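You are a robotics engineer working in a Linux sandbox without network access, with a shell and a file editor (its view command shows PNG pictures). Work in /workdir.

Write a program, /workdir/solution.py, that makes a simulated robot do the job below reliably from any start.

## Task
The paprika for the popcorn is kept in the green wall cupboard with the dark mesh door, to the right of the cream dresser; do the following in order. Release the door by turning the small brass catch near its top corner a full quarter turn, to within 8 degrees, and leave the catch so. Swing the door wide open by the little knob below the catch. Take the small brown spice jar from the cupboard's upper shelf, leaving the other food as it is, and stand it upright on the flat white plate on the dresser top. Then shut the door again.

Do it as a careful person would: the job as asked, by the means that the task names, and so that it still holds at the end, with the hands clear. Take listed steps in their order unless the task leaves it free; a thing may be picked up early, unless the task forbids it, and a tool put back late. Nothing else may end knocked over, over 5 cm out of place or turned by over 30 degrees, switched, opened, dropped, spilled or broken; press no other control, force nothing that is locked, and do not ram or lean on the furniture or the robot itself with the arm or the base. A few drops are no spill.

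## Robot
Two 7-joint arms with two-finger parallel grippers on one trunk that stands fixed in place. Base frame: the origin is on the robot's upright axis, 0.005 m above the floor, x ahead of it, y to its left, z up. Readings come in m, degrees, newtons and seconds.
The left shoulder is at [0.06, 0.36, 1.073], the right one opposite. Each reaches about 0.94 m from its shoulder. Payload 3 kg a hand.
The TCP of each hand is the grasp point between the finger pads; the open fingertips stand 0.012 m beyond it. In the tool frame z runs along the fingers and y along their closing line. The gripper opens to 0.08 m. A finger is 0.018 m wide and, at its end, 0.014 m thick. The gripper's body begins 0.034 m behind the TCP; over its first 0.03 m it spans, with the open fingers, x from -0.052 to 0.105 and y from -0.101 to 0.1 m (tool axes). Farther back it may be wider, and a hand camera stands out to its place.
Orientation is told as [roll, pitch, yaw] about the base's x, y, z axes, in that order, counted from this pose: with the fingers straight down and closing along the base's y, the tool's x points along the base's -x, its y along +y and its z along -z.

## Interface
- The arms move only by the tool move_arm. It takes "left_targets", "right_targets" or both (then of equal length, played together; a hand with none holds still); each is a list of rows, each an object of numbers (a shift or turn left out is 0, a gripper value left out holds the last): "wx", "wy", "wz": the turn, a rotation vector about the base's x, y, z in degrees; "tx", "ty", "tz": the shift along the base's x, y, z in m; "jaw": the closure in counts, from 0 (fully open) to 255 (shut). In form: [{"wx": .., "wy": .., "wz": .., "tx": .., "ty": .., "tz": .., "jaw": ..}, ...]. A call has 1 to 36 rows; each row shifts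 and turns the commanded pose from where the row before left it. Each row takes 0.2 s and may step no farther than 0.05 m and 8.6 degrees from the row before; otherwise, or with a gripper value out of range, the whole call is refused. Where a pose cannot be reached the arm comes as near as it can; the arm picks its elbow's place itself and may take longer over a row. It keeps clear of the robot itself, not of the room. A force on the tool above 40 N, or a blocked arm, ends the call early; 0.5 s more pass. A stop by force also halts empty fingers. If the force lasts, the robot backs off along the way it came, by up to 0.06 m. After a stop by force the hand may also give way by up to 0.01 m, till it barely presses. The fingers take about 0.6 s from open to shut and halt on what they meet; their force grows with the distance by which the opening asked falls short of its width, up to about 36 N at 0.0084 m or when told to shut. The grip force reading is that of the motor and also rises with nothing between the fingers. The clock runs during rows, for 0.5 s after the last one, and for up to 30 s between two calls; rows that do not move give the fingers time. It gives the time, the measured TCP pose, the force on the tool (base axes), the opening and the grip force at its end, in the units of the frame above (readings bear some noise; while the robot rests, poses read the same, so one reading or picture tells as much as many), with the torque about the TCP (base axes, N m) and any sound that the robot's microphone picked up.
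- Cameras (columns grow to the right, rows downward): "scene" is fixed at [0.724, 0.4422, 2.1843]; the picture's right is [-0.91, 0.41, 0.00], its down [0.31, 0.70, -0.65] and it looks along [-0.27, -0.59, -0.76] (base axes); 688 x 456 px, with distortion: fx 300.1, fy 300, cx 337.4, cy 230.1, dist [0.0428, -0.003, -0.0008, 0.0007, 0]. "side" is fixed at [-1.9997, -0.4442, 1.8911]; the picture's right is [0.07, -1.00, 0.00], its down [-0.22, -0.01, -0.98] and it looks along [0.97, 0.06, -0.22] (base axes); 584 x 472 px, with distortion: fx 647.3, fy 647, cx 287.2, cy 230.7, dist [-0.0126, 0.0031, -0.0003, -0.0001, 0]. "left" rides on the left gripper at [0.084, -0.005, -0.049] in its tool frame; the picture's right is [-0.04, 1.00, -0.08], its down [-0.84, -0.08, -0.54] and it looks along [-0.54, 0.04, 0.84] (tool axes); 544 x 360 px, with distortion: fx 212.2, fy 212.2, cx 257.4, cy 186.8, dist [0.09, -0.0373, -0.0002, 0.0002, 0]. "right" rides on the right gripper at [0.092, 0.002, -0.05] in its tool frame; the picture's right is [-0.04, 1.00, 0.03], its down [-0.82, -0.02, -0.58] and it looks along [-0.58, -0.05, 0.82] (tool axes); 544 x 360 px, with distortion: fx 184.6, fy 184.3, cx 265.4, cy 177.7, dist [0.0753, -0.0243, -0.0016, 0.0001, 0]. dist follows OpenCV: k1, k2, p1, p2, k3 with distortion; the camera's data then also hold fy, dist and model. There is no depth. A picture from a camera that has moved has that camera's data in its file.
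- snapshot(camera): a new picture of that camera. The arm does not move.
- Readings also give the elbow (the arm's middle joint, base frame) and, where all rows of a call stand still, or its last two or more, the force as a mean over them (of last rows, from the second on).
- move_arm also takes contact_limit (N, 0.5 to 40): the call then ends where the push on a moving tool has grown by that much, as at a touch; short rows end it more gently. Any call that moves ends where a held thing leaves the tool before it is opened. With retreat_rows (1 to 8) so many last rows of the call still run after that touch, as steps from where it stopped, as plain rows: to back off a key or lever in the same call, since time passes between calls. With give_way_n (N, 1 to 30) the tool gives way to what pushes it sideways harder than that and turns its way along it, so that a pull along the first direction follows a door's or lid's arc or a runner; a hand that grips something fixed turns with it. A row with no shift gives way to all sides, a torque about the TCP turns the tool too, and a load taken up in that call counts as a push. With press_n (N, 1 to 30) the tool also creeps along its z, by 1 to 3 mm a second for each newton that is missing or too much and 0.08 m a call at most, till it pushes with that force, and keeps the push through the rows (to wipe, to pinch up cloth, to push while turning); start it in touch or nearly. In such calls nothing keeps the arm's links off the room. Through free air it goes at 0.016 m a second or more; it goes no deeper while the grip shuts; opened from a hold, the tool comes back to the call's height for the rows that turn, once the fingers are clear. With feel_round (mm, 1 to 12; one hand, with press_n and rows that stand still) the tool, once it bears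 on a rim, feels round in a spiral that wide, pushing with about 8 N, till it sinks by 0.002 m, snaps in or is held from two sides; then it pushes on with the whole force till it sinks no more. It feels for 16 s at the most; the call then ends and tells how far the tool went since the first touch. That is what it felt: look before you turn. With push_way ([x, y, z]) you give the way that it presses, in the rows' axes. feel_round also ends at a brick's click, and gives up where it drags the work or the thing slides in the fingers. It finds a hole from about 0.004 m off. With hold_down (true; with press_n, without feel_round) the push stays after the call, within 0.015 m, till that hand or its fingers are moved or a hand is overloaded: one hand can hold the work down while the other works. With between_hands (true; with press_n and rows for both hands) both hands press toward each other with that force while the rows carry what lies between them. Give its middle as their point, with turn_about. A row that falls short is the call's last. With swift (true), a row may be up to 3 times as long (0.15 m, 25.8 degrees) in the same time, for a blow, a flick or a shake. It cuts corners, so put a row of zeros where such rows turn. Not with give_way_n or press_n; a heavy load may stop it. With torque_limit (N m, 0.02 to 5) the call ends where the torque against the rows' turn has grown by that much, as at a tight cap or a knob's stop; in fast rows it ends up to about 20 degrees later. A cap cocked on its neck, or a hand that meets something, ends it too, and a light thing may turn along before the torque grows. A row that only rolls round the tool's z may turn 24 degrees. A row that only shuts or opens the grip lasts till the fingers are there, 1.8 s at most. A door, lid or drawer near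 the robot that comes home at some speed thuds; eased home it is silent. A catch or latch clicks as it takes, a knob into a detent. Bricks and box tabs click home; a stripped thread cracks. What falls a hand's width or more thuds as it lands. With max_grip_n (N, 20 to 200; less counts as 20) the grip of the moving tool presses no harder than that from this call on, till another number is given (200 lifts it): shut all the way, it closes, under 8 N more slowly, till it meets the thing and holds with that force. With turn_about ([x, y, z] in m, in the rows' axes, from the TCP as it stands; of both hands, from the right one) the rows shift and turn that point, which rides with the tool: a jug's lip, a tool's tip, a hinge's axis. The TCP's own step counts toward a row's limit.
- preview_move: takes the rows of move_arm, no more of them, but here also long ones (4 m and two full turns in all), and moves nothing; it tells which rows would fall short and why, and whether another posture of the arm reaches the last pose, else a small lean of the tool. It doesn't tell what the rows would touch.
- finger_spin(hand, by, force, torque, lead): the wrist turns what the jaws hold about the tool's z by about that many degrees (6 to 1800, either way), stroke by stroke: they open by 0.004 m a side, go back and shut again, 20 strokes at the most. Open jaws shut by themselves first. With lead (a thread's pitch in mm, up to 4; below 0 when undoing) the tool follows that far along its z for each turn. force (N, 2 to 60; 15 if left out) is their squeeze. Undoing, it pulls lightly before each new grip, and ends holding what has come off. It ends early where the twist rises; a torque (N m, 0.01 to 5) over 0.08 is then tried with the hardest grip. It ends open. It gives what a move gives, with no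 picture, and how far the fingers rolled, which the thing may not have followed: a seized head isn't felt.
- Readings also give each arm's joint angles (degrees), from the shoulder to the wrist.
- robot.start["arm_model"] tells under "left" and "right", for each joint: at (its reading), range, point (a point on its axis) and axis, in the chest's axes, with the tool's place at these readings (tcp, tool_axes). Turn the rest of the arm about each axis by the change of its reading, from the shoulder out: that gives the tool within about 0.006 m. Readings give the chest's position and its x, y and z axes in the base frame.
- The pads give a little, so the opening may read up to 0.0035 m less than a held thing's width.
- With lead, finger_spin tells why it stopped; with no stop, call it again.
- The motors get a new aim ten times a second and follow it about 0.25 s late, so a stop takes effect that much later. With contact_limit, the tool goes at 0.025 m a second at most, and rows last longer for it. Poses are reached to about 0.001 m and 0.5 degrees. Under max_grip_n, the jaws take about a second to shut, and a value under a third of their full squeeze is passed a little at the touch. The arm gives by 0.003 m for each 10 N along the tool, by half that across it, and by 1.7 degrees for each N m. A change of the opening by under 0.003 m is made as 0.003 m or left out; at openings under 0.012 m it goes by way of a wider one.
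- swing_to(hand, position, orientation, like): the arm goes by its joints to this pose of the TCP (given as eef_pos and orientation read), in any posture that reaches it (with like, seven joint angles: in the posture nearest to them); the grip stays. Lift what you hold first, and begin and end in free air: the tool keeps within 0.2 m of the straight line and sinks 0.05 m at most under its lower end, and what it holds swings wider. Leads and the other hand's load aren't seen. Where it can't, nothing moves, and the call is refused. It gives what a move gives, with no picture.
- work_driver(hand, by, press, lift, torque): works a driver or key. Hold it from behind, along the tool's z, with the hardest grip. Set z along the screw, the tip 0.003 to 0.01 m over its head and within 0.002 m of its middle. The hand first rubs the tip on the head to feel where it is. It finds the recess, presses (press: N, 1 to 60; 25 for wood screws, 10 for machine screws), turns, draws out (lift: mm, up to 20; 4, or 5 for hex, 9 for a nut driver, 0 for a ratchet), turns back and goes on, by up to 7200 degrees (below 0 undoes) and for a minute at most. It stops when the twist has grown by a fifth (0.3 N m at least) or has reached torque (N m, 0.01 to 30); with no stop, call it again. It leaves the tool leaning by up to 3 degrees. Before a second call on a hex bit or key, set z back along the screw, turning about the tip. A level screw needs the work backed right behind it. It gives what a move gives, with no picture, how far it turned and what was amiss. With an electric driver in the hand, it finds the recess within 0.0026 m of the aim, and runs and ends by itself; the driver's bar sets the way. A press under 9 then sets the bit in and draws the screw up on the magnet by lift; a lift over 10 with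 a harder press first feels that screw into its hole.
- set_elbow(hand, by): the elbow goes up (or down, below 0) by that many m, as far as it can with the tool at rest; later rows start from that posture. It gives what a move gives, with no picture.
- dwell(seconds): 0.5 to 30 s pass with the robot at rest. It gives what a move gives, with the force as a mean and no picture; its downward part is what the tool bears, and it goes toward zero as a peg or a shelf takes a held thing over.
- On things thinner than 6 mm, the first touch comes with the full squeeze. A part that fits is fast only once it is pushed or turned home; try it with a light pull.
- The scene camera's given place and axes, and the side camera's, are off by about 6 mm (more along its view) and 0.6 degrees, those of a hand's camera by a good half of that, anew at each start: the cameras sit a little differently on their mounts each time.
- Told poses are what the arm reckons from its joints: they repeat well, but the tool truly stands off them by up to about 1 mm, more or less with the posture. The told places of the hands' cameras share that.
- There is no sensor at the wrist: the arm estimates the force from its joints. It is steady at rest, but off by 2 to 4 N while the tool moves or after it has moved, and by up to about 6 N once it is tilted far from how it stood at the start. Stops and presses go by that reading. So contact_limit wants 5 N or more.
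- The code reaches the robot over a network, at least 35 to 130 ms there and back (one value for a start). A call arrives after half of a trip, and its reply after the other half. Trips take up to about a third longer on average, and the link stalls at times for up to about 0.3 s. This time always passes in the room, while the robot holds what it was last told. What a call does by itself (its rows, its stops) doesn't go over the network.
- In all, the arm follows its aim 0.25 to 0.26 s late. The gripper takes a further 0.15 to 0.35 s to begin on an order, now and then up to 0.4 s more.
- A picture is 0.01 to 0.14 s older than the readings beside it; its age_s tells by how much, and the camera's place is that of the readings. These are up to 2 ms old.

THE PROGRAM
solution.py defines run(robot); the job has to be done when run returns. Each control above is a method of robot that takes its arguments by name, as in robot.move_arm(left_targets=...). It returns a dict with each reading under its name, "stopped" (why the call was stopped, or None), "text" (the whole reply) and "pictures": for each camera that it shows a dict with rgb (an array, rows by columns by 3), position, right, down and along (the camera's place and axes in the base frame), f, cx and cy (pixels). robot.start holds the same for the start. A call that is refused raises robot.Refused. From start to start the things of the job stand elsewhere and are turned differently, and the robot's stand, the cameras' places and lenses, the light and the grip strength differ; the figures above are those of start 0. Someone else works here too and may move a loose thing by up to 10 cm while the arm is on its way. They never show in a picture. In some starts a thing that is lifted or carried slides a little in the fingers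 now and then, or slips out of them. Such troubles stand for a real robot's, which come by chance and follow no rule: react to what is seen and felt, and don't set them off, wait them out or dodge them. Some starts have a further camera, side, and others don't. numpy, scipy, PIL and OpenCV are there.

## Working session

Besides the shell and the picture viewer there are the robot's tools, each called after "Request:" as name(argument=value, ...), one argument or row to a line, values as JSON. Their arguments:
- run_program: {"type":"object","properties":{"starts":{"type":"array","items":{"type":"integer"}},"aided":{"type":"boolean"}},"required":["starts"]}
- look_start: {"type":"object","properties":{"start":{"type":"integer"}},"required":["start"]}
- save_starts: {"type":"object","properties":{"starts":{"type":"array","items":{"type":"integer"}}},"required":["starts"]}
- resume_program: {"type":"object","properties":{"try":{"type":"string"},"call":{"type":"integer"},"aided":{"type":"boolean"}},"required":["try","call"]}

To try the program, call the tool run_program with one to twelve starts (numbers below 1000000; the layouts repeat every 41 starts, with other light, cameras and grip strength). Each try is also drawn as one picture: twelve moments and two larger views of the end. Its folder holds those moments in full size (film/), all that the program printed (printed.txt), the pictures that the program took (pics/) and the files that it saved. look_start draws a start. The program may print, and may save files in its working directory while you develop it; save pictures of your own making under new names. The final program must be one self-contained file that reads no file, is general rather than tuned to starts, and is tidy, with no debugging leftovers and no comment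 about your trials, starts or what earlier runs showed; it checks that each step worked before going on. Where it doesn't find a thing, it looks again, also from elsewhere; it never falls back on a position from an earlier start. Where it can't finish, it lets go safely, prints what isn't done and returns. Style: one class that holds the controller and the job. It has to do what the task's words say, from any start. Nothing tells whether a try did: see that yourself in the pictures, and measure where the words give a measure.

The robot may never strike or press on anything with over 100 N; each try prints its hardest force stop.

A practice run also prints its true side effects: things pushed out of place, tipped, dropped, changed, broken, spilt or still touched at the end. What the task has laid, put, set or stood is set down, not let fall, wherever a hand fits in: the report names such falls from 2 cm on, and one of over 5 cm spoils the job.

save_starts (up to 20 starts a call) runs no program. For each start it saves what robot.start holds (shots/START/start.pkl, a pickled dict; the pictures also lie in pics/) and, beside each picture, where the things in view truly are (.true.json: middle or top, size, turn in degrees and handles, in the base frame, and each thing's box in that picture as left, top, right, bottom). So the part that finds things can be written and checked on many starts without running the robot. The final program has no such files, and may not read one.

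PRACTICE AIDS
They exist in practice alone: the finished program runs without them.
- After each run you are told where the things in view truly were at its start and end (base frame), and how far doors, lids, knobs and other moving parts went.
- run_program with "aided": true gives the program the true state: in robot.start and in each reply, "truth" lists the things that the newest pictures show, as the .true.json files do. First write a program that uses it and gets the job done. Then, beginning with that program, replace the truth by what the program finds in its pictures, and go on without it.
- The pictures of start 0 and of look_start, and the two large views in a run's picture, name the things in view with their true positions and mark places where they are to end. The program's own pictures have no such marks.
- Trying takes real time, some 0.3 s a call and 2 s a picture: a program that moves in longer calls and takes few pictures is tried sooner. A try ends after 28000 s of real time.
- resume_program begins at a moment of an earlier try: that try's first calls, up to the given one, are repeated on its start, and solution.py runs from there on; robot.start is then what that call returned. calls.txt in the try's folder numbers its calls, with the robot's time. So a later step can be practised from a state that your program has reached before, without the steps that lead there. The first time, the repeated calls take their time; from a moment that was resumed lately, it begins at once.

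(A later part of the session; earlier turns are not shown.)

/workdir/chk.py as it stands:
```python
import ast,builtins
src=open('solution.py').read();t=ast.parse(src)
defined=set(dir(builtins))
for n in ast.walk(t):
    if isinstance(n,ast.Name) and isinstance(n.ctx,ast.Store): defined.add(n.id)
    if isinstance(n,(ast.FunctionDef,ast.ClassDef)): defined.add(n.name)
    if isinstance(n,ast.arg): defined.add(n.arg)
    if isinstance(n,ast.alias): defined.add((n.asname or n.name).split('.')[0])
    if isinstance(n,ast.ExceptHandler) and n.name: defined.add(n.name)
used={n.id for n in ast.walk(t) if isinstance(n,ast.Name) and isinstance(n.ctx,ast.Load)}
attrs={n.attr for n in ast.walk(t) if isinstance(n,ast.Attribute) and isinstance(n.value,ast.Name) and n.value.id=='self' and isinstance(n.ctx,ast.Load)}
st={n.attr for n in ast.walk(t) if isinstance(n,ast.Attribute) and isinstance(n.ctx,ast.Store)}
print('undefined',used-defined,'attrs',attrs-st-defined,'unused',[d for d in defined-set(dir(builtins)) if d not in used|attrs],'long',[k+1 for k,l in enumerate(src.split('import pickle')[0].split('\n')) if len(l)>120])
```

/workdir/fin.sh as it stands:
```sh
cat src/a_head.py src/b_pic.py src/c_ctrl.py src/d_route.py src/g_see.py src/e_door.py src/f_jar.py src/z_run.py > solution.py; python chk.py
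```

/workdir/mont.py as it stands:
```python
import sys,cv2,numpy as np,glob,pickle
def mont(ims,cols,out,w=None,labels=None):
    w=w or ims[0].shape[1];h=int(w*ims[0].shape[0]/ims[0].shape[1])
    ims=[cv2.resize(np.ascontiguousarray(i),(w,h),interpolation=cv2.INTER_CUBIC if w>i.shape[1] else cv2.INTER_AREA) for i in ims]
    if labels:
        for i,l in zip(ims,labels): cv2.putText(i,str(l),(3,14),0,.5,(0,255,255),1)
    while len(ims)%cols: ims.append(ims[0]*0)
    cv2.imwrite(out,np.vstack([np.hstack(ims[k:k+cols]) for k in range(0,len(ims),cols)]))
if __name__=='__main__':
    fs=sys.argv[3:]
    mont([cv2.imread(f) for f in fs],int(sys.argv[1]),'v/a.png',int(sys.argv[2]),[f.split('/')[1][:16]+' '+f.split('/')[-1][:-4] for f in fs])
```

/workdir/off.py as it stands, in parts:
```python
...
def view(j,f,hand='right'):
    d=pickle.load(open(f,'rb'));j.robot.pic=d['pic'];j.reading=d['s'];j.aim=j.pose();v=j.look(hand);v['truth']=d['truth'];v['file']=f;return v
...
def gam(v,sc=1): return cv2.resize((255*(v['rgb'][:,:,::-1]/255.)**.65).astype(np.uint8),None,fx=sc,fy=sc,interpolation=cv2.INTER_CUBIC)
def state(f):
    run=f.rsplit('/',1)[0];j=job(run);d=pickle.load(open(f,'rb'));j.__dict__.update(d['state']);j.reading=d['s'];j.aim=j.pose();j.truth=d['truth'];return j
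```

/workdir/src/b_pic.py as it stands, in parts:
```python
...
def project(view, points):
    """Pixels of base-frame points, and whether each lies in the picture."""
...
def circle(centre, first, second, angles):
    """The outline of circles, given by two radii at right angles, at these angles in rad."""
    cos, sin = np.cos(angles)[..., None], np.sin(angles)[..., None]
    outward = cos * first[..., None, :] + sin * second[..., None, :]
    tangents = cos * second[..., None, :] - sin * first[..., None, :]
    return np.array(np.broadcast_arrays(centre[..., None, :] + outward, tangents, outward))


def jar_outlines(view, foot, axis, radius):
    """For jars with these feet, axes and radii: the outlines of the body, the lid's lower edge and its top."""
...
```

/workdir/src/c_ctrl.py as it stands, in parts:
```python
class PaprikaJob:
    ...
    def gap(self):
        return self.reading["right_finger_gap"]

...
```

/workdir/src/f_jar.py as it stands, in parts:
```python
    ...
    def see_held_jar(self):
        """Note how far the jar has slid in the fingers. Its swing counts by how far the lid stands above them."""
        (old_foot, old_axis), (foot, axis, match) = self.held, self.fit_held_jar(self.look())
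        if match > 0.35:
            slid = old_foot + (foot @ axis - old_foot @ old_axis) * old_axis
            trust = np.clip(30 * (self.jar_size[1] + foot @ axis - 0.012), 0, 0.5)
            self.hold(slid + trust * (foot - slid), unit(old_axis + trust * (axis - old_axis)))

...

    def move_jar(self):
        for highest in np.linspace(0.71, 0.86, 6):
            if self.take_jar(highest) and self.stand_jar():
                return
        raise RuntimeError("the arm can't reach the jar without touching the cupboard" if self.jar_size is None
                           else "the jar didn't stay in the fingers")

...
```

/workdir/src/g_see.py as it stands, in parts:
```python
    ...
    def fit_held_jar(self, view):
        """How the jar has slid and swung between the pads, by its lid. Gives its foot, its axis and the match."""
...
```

Request:
run_program(
  starts=[114,53,60,80],
  aided=true,
)

```text
start 114: the program ran to its end; ended at 526 s after 233 calls; force stops 0; side effects: none; picture: runs/085_start114/film.png
truly, at the start (base frame, m): meat safe catch middle [0.617, -0.821, 1.493], turned to -0.0 degrees (shut 0.0, open 90.0); meat safe door middle [0.42, -0.835, 1.412], turned to 0.0 degrees (shut 0.0, open 105.0); spice jar middle [0.36, -1.017, 1.463], turned 3.0 degrees; enamel plate middle [0.67, 0.056, 0.863], turned -2.0 degrees; grater crank middle [0.703, 0.435, 0.94], turned to 0.0 degrees (shut 0.0, open 360.0); cheese wheel middle [0.327, -1.022, 1.247], turned -163.0 degrees
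truly, at the end (base frame, m): meat safe catch middle [0.632, -0.821, 1.508], turned to 90.0 degrees (shut 0.0, open 90.0); meat safe door middle [0.42, -0.835, 1.412], turned to 0.0 degrees (shut 0.0, open 105.0); spice jar middle [0.661, 0.054, 0.899], turned 112.0 degrees; enamel plate middle [0.67, 0.056, 0.863], turned -2.0 degrees; dry salami middle [0.508, -0.906, 1.442], turned 172.0 degrees; grater crank middle [0.703, 0.435, 0.94], turned to 0.0 degrees (shut 0.0, open 360.0); dry salami middle [0.505, -1.009, 1.442], turned 178.0 degrees; ham sandwich middle [0.531, -0.955, 1.226]; napkin ring drawer middle [0.924, -0.569, 1.309], slid to 0.0 (shut 0.0, open 0.122); tea ball drawer middle [0.92, -0.681, 1.309], slid to 0.0 (shut 0.0, open 0.122)
truly, parts that move: meat safe catch turns from 0 (shut) to 90 (open) degrees: -0 at the start, -0 to 90 on the way, 90 at the end; meat safe door turns from 0 (shut) to 105 (open) degrees: 0 at the start, 0 to 105 on the way, 0 at the end; grater crank turns from 0 (shut) to 360 (open) degrees: 0 at the start, 0 to 0 on the way, 0 at the end; dial scale pan slides from 0 (shut) to 30 (open) mm: 0 at the start, 0 to 0 on the way, 0 at the end; tea ball drawer slides from 0 (shut) to 122 (open) mm: 0 at the start, 0 to 0 on the way, 0 at the end; napkin ring drawer slides from 0 (shut) to 122 (open) mm: 0 at the start, 0 to 0 on the way, 0 at the end; calendar weekday dial turns from 0 (shut) to 270 (open) degrees: 64.1 at the start, 64.1 to 64.1 on the way, 64.1 at the end; calendar month dial turns from 0 (shut) to 308 (open) degrees: 27.2 at the start, 27.2 to 27.2 on the way, 27.2 at the end

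start 53: the program ran to its end; ended at 456 s after 191 calls; force stops 0; side effects: none; picture: runs/085_start53/film.png
truly, at the start (base frame, m): meat safe catch middle [0.606, -0.805, 1.491], turned to -0.0 degrees (shut 0.0, open 90.0); meat safe door middle [0.411, -0.83, 1.411], turned to 0.0 degrees (shut 0.0, open 105.0); spice jar middle [0.314, -0.908, 1.456], turned -161.0 degrees; enamel plate middle [0.608, 0.073, 0.861], turned 1.0 degrees; lard pot lid middle [0.873, 0.505, 1.444], turned -89.0 degrees; cheese wheel middle [0.37, -0.948, 1.242], turned 151.0 degrees; grater crank middle [0.62, 0.454, 0.939], turned to 0.0 degrees (shut 0.0, open 360.0); sunflower oil bottle middle [0.896, 0.38, 1.548], turned -89.0 degrees
truly, at the end (base frame, m): meat safe catch middle [0.621, -0.805, 1.507], turned to 90.0 degrees (shut 0.0, open 90.0); meat safe door middle [0.411, -0.83, 1.411], turned to -0.0 degrees (shut 0.0, open 105.0); spice jar middle [0.606, 0.076, 0.892], turned -41.0 degrees; enamel plate middle [0.608, 0.073, 0.861], turned 1.0 degrees; dry salami middle [0.537, -0.906, 1.441], turned 163.0 degrees; lard pot lid middle [0.873, 0.505, 1.444], turned -89.0 degrees; grater crank middle [0.62, 0.454, 0.939], turned to 0.0 degrees (shut 0.0, open 360.0); sunflower oil bottle middle [0.896, 0.38, 1.548], turned -89.0 degrees; dry salami middle [0.506, -1.007, 1.441], turned -178.0 degrees; ham sandwich middle [0.528, -0.944, 1.224]; napkin ring drawer middle [0.898, -0.536, 1.307], slid to 0.0 (shut 0.0, open 0.122); tea ball drawer middle [0.9, -0.648, 1.307], slid to 0.0 (shut 0.0, open 0.122); cheese wheel middle [0.37, -0.948, 1.242], turned 151.0 degrees; enamel mug middle [0.839, -0.313, 1.432], turned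 -176.0 degrees; egg cup drawer middle [0.895, -0.423, 1.307], slid to 0.0 (shut 0.0, open 0.122)
truly, parts that move: meat safe catch turns from 0 (shut) to 90 (open) degrees: -0 at the start, -0 to 90 on the way, 90 at the end; meat safe door turns from 0 (shut) to 105 (open) degrees: 0 at the start, 0 to 105 on the way, -0 at the end; grater crank turns from 0 (shut) to 360 (open) degrees: 0 at the start, 0 to 0 on the way, 0 at the end; dial scale pan slides from 0 (shut) to 30 (open) mm: 0 at the start, 0 to 0 on the way, 0 at the end; egg cup drawer slides from 0 (shut) to 122 (open) mm: 0 at the start, 0 to 0 on the way, 0 at the end; cake candle drawer slides from 0 (shut) to 122 (open) mm: 0 at the start, 0 to 0 on the way, 0 at the end; tea ball drawer slides from 0 (shut) to 122 (open) mm: 0 at the start, 0 to 0 on the way, 0 at the end; napkin ring drawer slides from 0 (shut) to 122 (open) mm: 0 at the start, 0 to 0 on the way, 0 at the end

start 60: the program ran to its end; ended at 389 s after 152 calls; force stops 0; side effects: none; picture: runs/085_start60/film.png
truly, at the start (base frame, m): meat safe catch middle [0.648, -0.818, 1.506], turned to -0.0 degrees (shut 0.0, open 90.0); meat safe door middle [0.452, -0.835, 1.426], turned to 0.0 degrees (shut 0.0, open 105.0); spice jar middle [0.295, -0.941, 1.471], turned -180.0 degrees; enamel plate middle [0.651, -0.033, 0.876], turned -4.0 degrees; cheese wheel middle [0.42, -1.011, 1.256], turned -158.0 degrees; dry salami middle [0.505, -0.897, 1.455], turned 168.0 degrees; grater crank middle [0.716, 0.439, 0.954], turned to 0.0 degrees (shut 0.0, open 360.0); ham sandwich middle [0.564, -0.954, 1.239]; lard pot middle [0.971, 0.479, 1.444], turned -91.0 degrees; lard pot lid middle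 [0.971, 0.479, 1.459], turned -91.0 degrees; sandwich press lid middle [-0.074, -0.809, 0.949], turned to -0.0 degrees (shut 0.0, open 100.0)
truly, at the end (base frame, m): meat safe catch middle [0.663, -0.819, 1.522], turned to 90.0 degrees (shut 0.0, open 90.0); meat safe door middle [0.452, -0.835, 1.426], turned to -0.0 degrees (shut 0.0, open 105.0); spice jar middle [0.658, -0.047, 0.907], turned -72.0 degrees; enamel plate middle [0.651, -0.033, 0.876], turned -4.0 degrees; dry salami middle [0.505, -0.897, 1.455], turned 168.0 degrees; grater crank middle [0.716, 0.439, 0.954], turned to 0.0 degrees (shut 0.0, open 360.0); dry salami middle [0.539, -1.009, 1.455], turned 179.0 degrees; ham sandwich middle [0.564, -0.954, 1.239]; napkin ring drawer middle [0.951, -0.562, 1.322], slid to 0.0 (shut 0.0, open 0.122); tea ball drawer middle [0.949, -0.674, 1.322], slid to 0.0 (shut 0.0, open 0.122); lard pot middle [0.971, 0.479, 1.444], turned -91.0 degrees; lard pot lid middle [0.971, 0.479, 1.459], turned -91.0 degrees
truly, parts that move: meat safe catch turns from 0 (shut) to 90 (open) degrees: -0 at the start, -0 to 90 on the way, 90 at the end; meat safe door turns from 0 (shut) to 105 (open) degrees: 0 at the start, 0 to 105 on the way, -0 at the end; grater crank turns from 0 (shut) to 360 (open) degrees: 0 at the start, 0 to 0 on the way, 0 at the end; sandwich press lid turns from 0 (shut) to 100 (open) degrees: -0 at the start, -0 to -0 on the way, -0 at the end; tea ball drawer slides from 0 (shut) to 122 (open) mm: 0 at the start, 0 to 0 on the way, 0 at the end; napkin ring drawer slides from 0 (shut) to 122 (open) mm: 0 at the start, 0 to 0 on the way, 0 at the end; egg cup drawer slides from 0 (shut) to 122 (open) mm: 0 at the start, 0 to 0 on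 the way, 0 at the end; cake candle drawer slides from 0 (shut) to 122 (open) mm: 0 at the start, 0 to 0 on the way, 0 at the end

start 80: the program ran to its end; ended at 392 s after 146 calls; force stops 0; side effects: none; picture: runs/085_start80/film.png
truly, at the start (base frame, m): meat safe catch middle [0.655, -0.781, 1.494], turned to -0.0 degrees (shut 0.0, open 90.0); meat safe door middle [0.459, -0.798, 1.414], turned to 0.0 degrees (shut 0.0, open 105.0); spice jar middle [0.306, -0.937, 1.462], turned 46.0 degrees; enamel plate middle [0.698, 0.096, 0.864], turned -1.0 degrees; cheese wheel middle [0.351, -0.905, 1.248], turned 137.0 degrees; grater crank middle [0.728, 0.476, 0.942], turned to 0.0 degrees (shut 0.0, open 360.0); sandwich press lid middle [-0.067, -0.77, 0.937], turned to -0.0 degrees (shut 0.0, open 100.0)
truly, at the end (base frame, m): meat safe catch middle [0.67, -0.782, 1.509], turned to 90.0 degrees (shut 0.0, open 90.0); meat safe door middle [0.459, -0.798, 1.414], turned to -0.0 degrees (shut 0.0, open 105.0); spice jar middle [0.31, -1.014, 1.462], turned 53.0 degrees; enamel plate middle [0.698, 0.096, 0.864], turned -1.0 degrees; dry salami middle [0.536, -0.877, 1.444], turned -162.0 degrees; grater crank middle [0.728, 0.476, 0.942], turned to 0.0 degrees (shut 0.0, open 360.0); dry salami middle [0.546, -0.978, 1.444], turned 179.0 degrees; ham sandwich middle [0.571, -0.916, 1.227]; napkin ring drawer middle [0.959, -0.526, 1.31], slid to 0.0 (shut 0.0, open 0.122); tea ball drawer middle [0.957, -0.638, 1.31], slid to 0.0 (shut 0.0, open 0.122); cheese wheel middle [0.351, -0.905, 1.248], turned 137.0 degrees
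truly, parts that move: meat safe catch turns from 0 (shut) to 90 (open) degrees: -0 at the start, -0 to 90 on the way, 90 at the end; meat safe door turns from 0 (shut) to 105 (open) degrees: 0 at the start, 0 to 105 on the way, -0 at the end; grater crank turns from 0 (shut) to 360 (open) degrees: 0 at the start, 0 to 0 on the way, 0 at the end; sandwich press lid turns from 0 (shut) to 100 (open) degrees: -0 at the start, -0 to -0 on the way, -0 at the end; tea ball drawer slides from 0 (shut) to 122 (open) mm: 0 at the start, 0 to 0 on the way, 0 at the end; napkin ring drawer slides from 0 (shut) to 122 (open) mm: 0 at the start, 0 to 0 on the way, 0 at the end; dial scale pan slides from 0 (shut) to 30 (open) mm: 0 at the start, 0 to 0 on the way, 0 at the end; mould drawer slides from 0 (shut) to 122 (open) mm: 0 at the start, 0 to 0 on the way, 0 at the end
```

```bash
cd /workdir; for r in runs/085*; do echo == $r; grep -n "^grip_jar\|^draw_jar\|^plan_way_back\|^put_back\|^fit_held\|Not done\|^At " $r/printed.txt | cut -c1-150; done
```

```text
== runs/085_start114
123:grip_jar level 0.68
138:fit_held_jar 0.33 foot [-0.0101  0.0013 -0.0148] swing 19
139:draw_jar True level 0.68 foot [ 0.1557 -0.0838  0.2424]
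146:fit_held_jar 0.40 foot [-0.0112 -0.0003 -0.0131] swing 19
147:draw_jar False level 0.75 foot [0.2341 0.0497 0.3243]
148:plan_way_back [ 0.1534 -0.06    0.2318] 0.0066
155:put_back [ 0.1543 -0.0593  0.0225  0.0831]
191:grip_jar level 0.68
193:fit_held_jar 0.42 foot [-0.0006  0.0003  0.0019] swing 2
194:draw_jar True level 0.70 foot [ 0.1517 -0.0586  0.228 ]
199:fit_held_jar 0.51 foot [-0.0002 -0.0009 -0.0016] swing 1
200:draw_jar True level 0.69 foot [0.1733 0.0466 0.24  ]
216:fit_held_jar 0.62 foot [ 0.0009 -0.0006  0.0016] swing 2
== runs/085_start53
101:grip_jar level 0.66
105:fit_held_jar 0.61 foot [-0.0017 -0.001   0.0036] swing 3
106:draw_jar True level 0.70 foot [ 0.0971 -0.0618  0.2408]
111:fit_held_jar 0.58 foot [0.     0.0009 0.0019] swing 2
112:draw_jar False level 0.71 foot [0.1046 0.0464 0.2716]
113:plan_way_back [ 0.0629 -0.06    0.233 ] 0.0093
120:put_back [ 0.0631 -0.0598  0.0195  0.0723]
149:grip_jar level 0.66
151:fit_held_jar 0.45 foot [-0.0019  0.0022 -0.0072] swing 6
152:draw_jar True level 0.65 foot [ 0.0669 -0.0564  0.2434]
157:fit_held_jar 0.53 foot [-0.0015  0.0006  0.004 ] swing 3
158:draw_jar True level 0.69 foot [0.0995 0.057  0.2507]
170:fit_held_jar 0.66 foot [-0.0062 -0.0013  0.0015] swing 2
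== runs/085_start60
105:grip_jar level 0.75
109:fit_held_jar 0.47 foot [-0.0049  0.0094  0.0237] swing 17
110:draw_jar False level 1.00 foot [ 0.076  -0.093   0.2361]
111:plan_way_back False
112:put_back None
127:fit_held_jar 0.47 foot [0.0147 0.0096 0.0145] swing 17
== runs/085_start80
130:Not done: stand the jar on the plate (the arm can't reach the jar without touching the cupboard).
```

```bash
cd /workdir; sh fin.sh; grep -n "true jar\|^fit_jar\|^plan_way_in\|stopped\|leant\|heard" runs/085_start80/printed.txt | cut -c1-170 | head -24; grep -n "true jar" runs/085_start60/printed.txt runs/085_start114/printed.txt runs/085_start53/printed.txt | cut -c10-130
cat > r5.py <<'E'
from off import *
from mont import mont
ims=[];lab=[]
for f in sorted(sum([glob.glob('runs/'+a+'/snap*H.pkl') for a in sys.argv[1:]],[])):
    j=state(f);v=view(j,f);foot,ax,s=j.fit_held_jar(v);P,R,_=v['hand'];sc=4;im=gam(v,sc)
    for (fo,a,c) in ((foot,ax,(0,255,0)),(*j.held,(0,0,255))):
        o=jar_outlines(v,(P+R@fo)[None],R@a,j.jar_size[0])[2]
        for p in project(v,o[0,0])[0]: cv2.circle(im,tuple(((p+.5)*sc).astype(int).tolist()),3,c,-1)
    u,w=(project(v,(P+R@[.01,0,0])[None])[0][0]+.5)*sc;r=int(sc*v['f']*.5);ims.append(cv2.getRectSubPix(im,(2*r,2*r),(float(u),float(w))));lab.append(f'{f[14:17]} m{s:.2f} l{-foot@ax/j.jar_size[1]:.2f} g{j.gap()*1000:.0f}')
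mont(ims,6,'v/a.png',250,lab)
E
export OMP_NUM_THREADS=1 OPENBLAS_NUM_THREADS=1; python r5.py '085*'
```

```text
undefined set() attrs set() unused ['__init__', '_', 'run'] long []
46:  39 move_ [11,10] t106.7 p[0.1526,-0.4276,1.3139] q[-36,-86,-34,151,38,104,-12] F[7.1,-5,-2.0] T[0.34,0,0.41] g0.0257 [90.0, 105.0] stopped in row 11 (right hand): th
63:fit_jar [ 0.0452 -0.1522  0.0217  0.7802]
65:plan_way_in False
69:fit_jar [ 0.0456 -0.1531  0.0217  0.7748]
71:plan_way_in 0.0021 [ 0.9185 -0.3948  0.0212] [  40.   64. -122.   95.  -25.   64.  -90.]
88:true jar [ 0.0477 -0.1521  0.2675] [-0.0953 -0.0363  0.2085] 0
89:fit_jar [ 0.0478 -0.1532  0.0217  0.8044]
90:plan_way_in 0.0023 [ 0.9181 -0.3958  0.0195] [  41.   64. -123.   96.  -24.   63.  -91.]
94:true jar [ 0.0491 -0.1681  0.2685] [-0.0486  0.0006  0.1113] 0
95:fit_jar [ 0.0454 -0.1567  0.0218  0.8037]
96:plan_way_in 0.0036 [ 0.9087 -0.4161  0.0335] [  39.   64. -122.   95.  -25.   63.  -89.]
98:true jar [ 0.0536 -0.229   0.2675] [-0.0552 -0.0292  0.0957] 0
99:fit_jar [ 0.061  -0.1656  0.018   0.265 ]
100:fit_jar [ 0.0517 -0.2298  0.0218  0.7819]
109:fit_jar [ 0.0507 -0.2297  0.0219  0.8248]
111:plan_way_in False
115:fit_jar [ 0.0504 -0.2304  0.0217  0.8294]
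117:plan_way_in False
121:fit_jar [ 0.0487 -0.232   0.0216  0.8279]
123:plan_way_in False
127:fit_jar [ 0.0511 -0.23    0.0218  0.8257]
129:plan_way_in False
161:  136 move_ [14,18] t369.5 p[0.6355,-0.7731,1.3148] q[-145,-80,73,102,111,26,46] F[2.1,2.4,0.9] T[0.02,0.27,0.2] g0.0255 [90.0, -0.0] heard: click stopped in row 14 (
start60/printed.txt:86:true jar [ 0.0397 -0.118   0.2642] [-0.0466 -0.0725  0.1748] 0
start60/printed.txt:93:true jar [ 0.0397 -0.118   0.2642] [-0.0273 -0.0108  0.083 ] 0
start60/printed.txt:97:true jar [ 0.0397 -0.118   0.2642] [-0.0159  0.0011  0.0578] 0
start60/printed.txt:108:true jar [ 0.063  -0.0816  0.2772] [-0.025  -0.0006  0.0225] 36
start60/printed.txt:126:true jar [ 0.3788  0.7855 -0.1998] [-0.0245 -0.0004  0.0224] 13
start114/printed.txt:103:true jar [ 0.141  -0.192   0.2697] [0.1168 0.141  0.1935] 0
start114/printed.txt:111:true jar [ 0.141  -0.192   0.2697] [0.0406 0.053  0.0663] 0
start114/printed.txt:116:true jar [ 0.141  -0.192   0.2697] [0.009  0.0183 0.0406] 0
start114/printed.txt:137:true jar [ 0.1516 -0.0777  0.2737] [-0.021   0.0001  0.0131] 9
start114/printed.txt:145:true jar [0.2198 0.0484 0.3597] [-0.021   0.0005  0.0135] 22
start114/printed.txt:173:true jar [ 0.154  -0.0586  0.2697] [-0.0005 -0.0784  0.0963] 0
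start114/printed.txt:177:true jar [ 0.154  -0.0586  0.2697] [-0.0074 -0.0572  0.0766] 0
start114/printed.txt:183:true jar [ 0.154  -0.0586  0.2697] [-0.0171 -0.0205  0.0515] 0
start114/printed.txt:192:true jar [ 0.153  -0.0576  0.2717] [-0.0118  0.0002  0.0083] 0
start114/printed.txt:198:true jar [0.1787 0.0532 0.2817] [-0.0125  0.0004  0.0083] 9
start114/printed.txt:215:true jar [ 0.41    0.8865 -0.2063] [-0.0126  0.0005  0.0087] 0
start53/printed.txt:84:true jar [ 0.0978 -0.0859  0.2648] [ 0.0128 -0.1168  0.0952] 0
start53/printed.txt:89:true jar [ 0.0978 -0.0859  0.2648] [ 0.0097 -0.0639  0.0633] 0
start53/printed.txt:93:true jar [ 0.0978 -0.0859  0.2648] [ 0.0097 -0.0287  0.0437] 0
start53/printed.txt:104:true jar [ 0.1033 -0.059   0.2788] [-0.0106  0.0006  0.0046] 9
start53/printed.txt:110:true jar [0.1124 0.0519 0.3098] [-0.0117 -0.0001  0.0036] 10
start53/printed.txt:135:true jar [ 0.0653 -0.0593  0.2648] [ 0.005  -0.1023  0.0785] 0
start53/printed.txt:139:true jar [ 0.0653 -0.0593  0.2648] [ 0.0048 -0.066   0.0678] 0
start53/printed.txt:143:true jar [ 0.0653 -0.0593  0.2648] [ 0.0053 -0.0329  0.0463] 0
start53/printed.txt:150:true jar [ 0.0653 -0.0583  0.2788] [-0.0109 -0.0002  0.0037] 0
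start53/printed.txt:156:true jar [0.0986 0.0581 0.2888] [-0.0108  0.0007  0.0042] 3
start53/printed.txt:169:true jar [ 0.4094  0.8894 -0.2162] [-0.0168  0.0001  0.0049] 3
```

View /workdir/v/a.png

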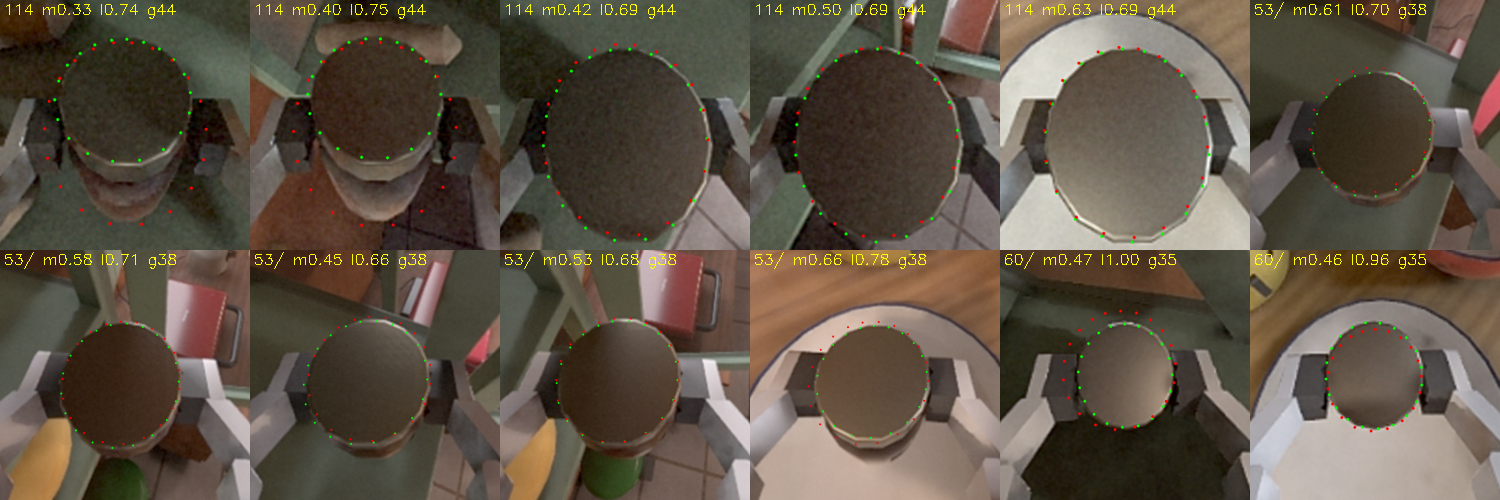

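```bash
cd /workdir; python - <<'E'
p='src/f_jar.py';s=open(p).read()
s=s.replace("        if match > 0.35:\n            slid","        if match > 0.3:\n            slid")
s=s.replace('''    def move_jar(self):
        for highest in np.linspace(0.71, 0.86, 6):''','''    def move_jar(self):
        """Fetch the jar to the plate, less fussy about how it sits in the fingers with each new go."""
        for highest in np.linspace(0.73, 0.93, 6):''')
open(p,'w').write(s)
E
sh fin.sh; cp solution.py final_v7.py; rm -rf src_v7; cp -r src src_v7; diff final_v6.py final_v7.py | grep '^>' | cut -c3-
```

```text
undefined set() attrs set() unused ['run', '_', '__init__'] long []
SHELF_FRONT = -0.06                                          # the jar stands safely up to here
        self.grasp = None                  # a posture with the hand at the jar, by the shelf
    def let_go(self, gap=0.08):
        self.set_gap(gap)
    def take_jar(self, highest):
        """One go at the jar. Tells whether the hand is out of the cupboard with it.

        A jar that comes to hang from more than this share of its height is stood down again, to be taken lower.
        """
        if self.reach_jar() and self.grip_jar():
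            sits_well = all(self.draw_jar(station, highest) for station in (SHELF_FRONT, np.inf))
            if self.holding() and not sits_well:
                self.put_back()
        return self.held is not None
        """Shut the fingers, and lift the jar if it is between them. Tells whether it is."""
        if not self.holding():
            return False
        self.hold((foot @ ahead) * ahead + (foot @ axis) * axis, axis)
        self.jar = None
        self.lift_jar()
        return True
    def held_feet(self, q):
        """Where the held jar's foot is in these postures, in the cupboard frame."""
        position, rotation = tool_poses(q)
        return self.to_cupboard(position + rotation @ self.held[0])

    def draw_jar(self, station, highest):
        """Bring the held jar so far out of the cupboard and look at it. Tells whether it still sits well."""
        way = self.way_out(self.joints())
        self.thread(way[:np.sum(self.held_feet(way)[:, 1] < station)])
        foot, axis = self.held
        squared = unit(np.clip(axis, [-1, -PAD_SKEW, -1], [1, PAD_SKEW, 1]))
        self.hold(foot + (foot @ axis) * (squared - axis), squared)
        self.see_held_jar()
        self.grasp = self.joints()
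        return self.holding() and -self.held[0] @ self.held[1] < highest * self.jar_size[1]

    def plan_way_back(self):
        """Postures that end with the held jar upright just over a free spot of the shelf, or None."""
        def terms(changes):
            q = self.grasp + changes
            _, out, level = self.held_feet(q).T
            cost = crowding(self.distances(q), 0.024) + self.strain(q) + 0.03 * (changes ** 2).sum(1)
            upright = tool_poses(q)[1][:, 2] @ self.held[1]
            return np.c_[cost, upright - 0.998, SHELF_FRONT - out, SHELF_TOP + 0.005 - level]

        spare_foot = np.r_[0.007 * self.held[1], 0]    # the jar needs no room above the shelf
        self.load += spare_foot
        change, cost = least(terms, 7, 1.0)
        free = np.isfinite(cost) and self.clearance(self.grasp + change)[0] > 0.012
        way = self.way_out(self.grasp + change)[::-1] if free else None
        self.load -= spare_foot
        return way

        """Stand the jar on the shelf again, and loosen the fingers once it is borne."""
        way = self.plan_way_back()
        if way is not None:
            way = self.join(way)
        if way is not None and self.thread(way) and self.lower_jar(self.hinge[2] + SHELF_TOP):
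            self.jar = np.r_[self.held_feet(self.joints())[0, :2], self.jar_size]
            self.let_go(2 * self.jar_size[0] + 0.018)
        if match > 0.3:
        """Fetch the jar to the plate, less fussy about how it sits in the fingers with each new go."""
        for highest in np.linspace(0.73, 0.93, 6):
            if self.take_jar(highest) and self.stand_jar():
            self.back_out()
```

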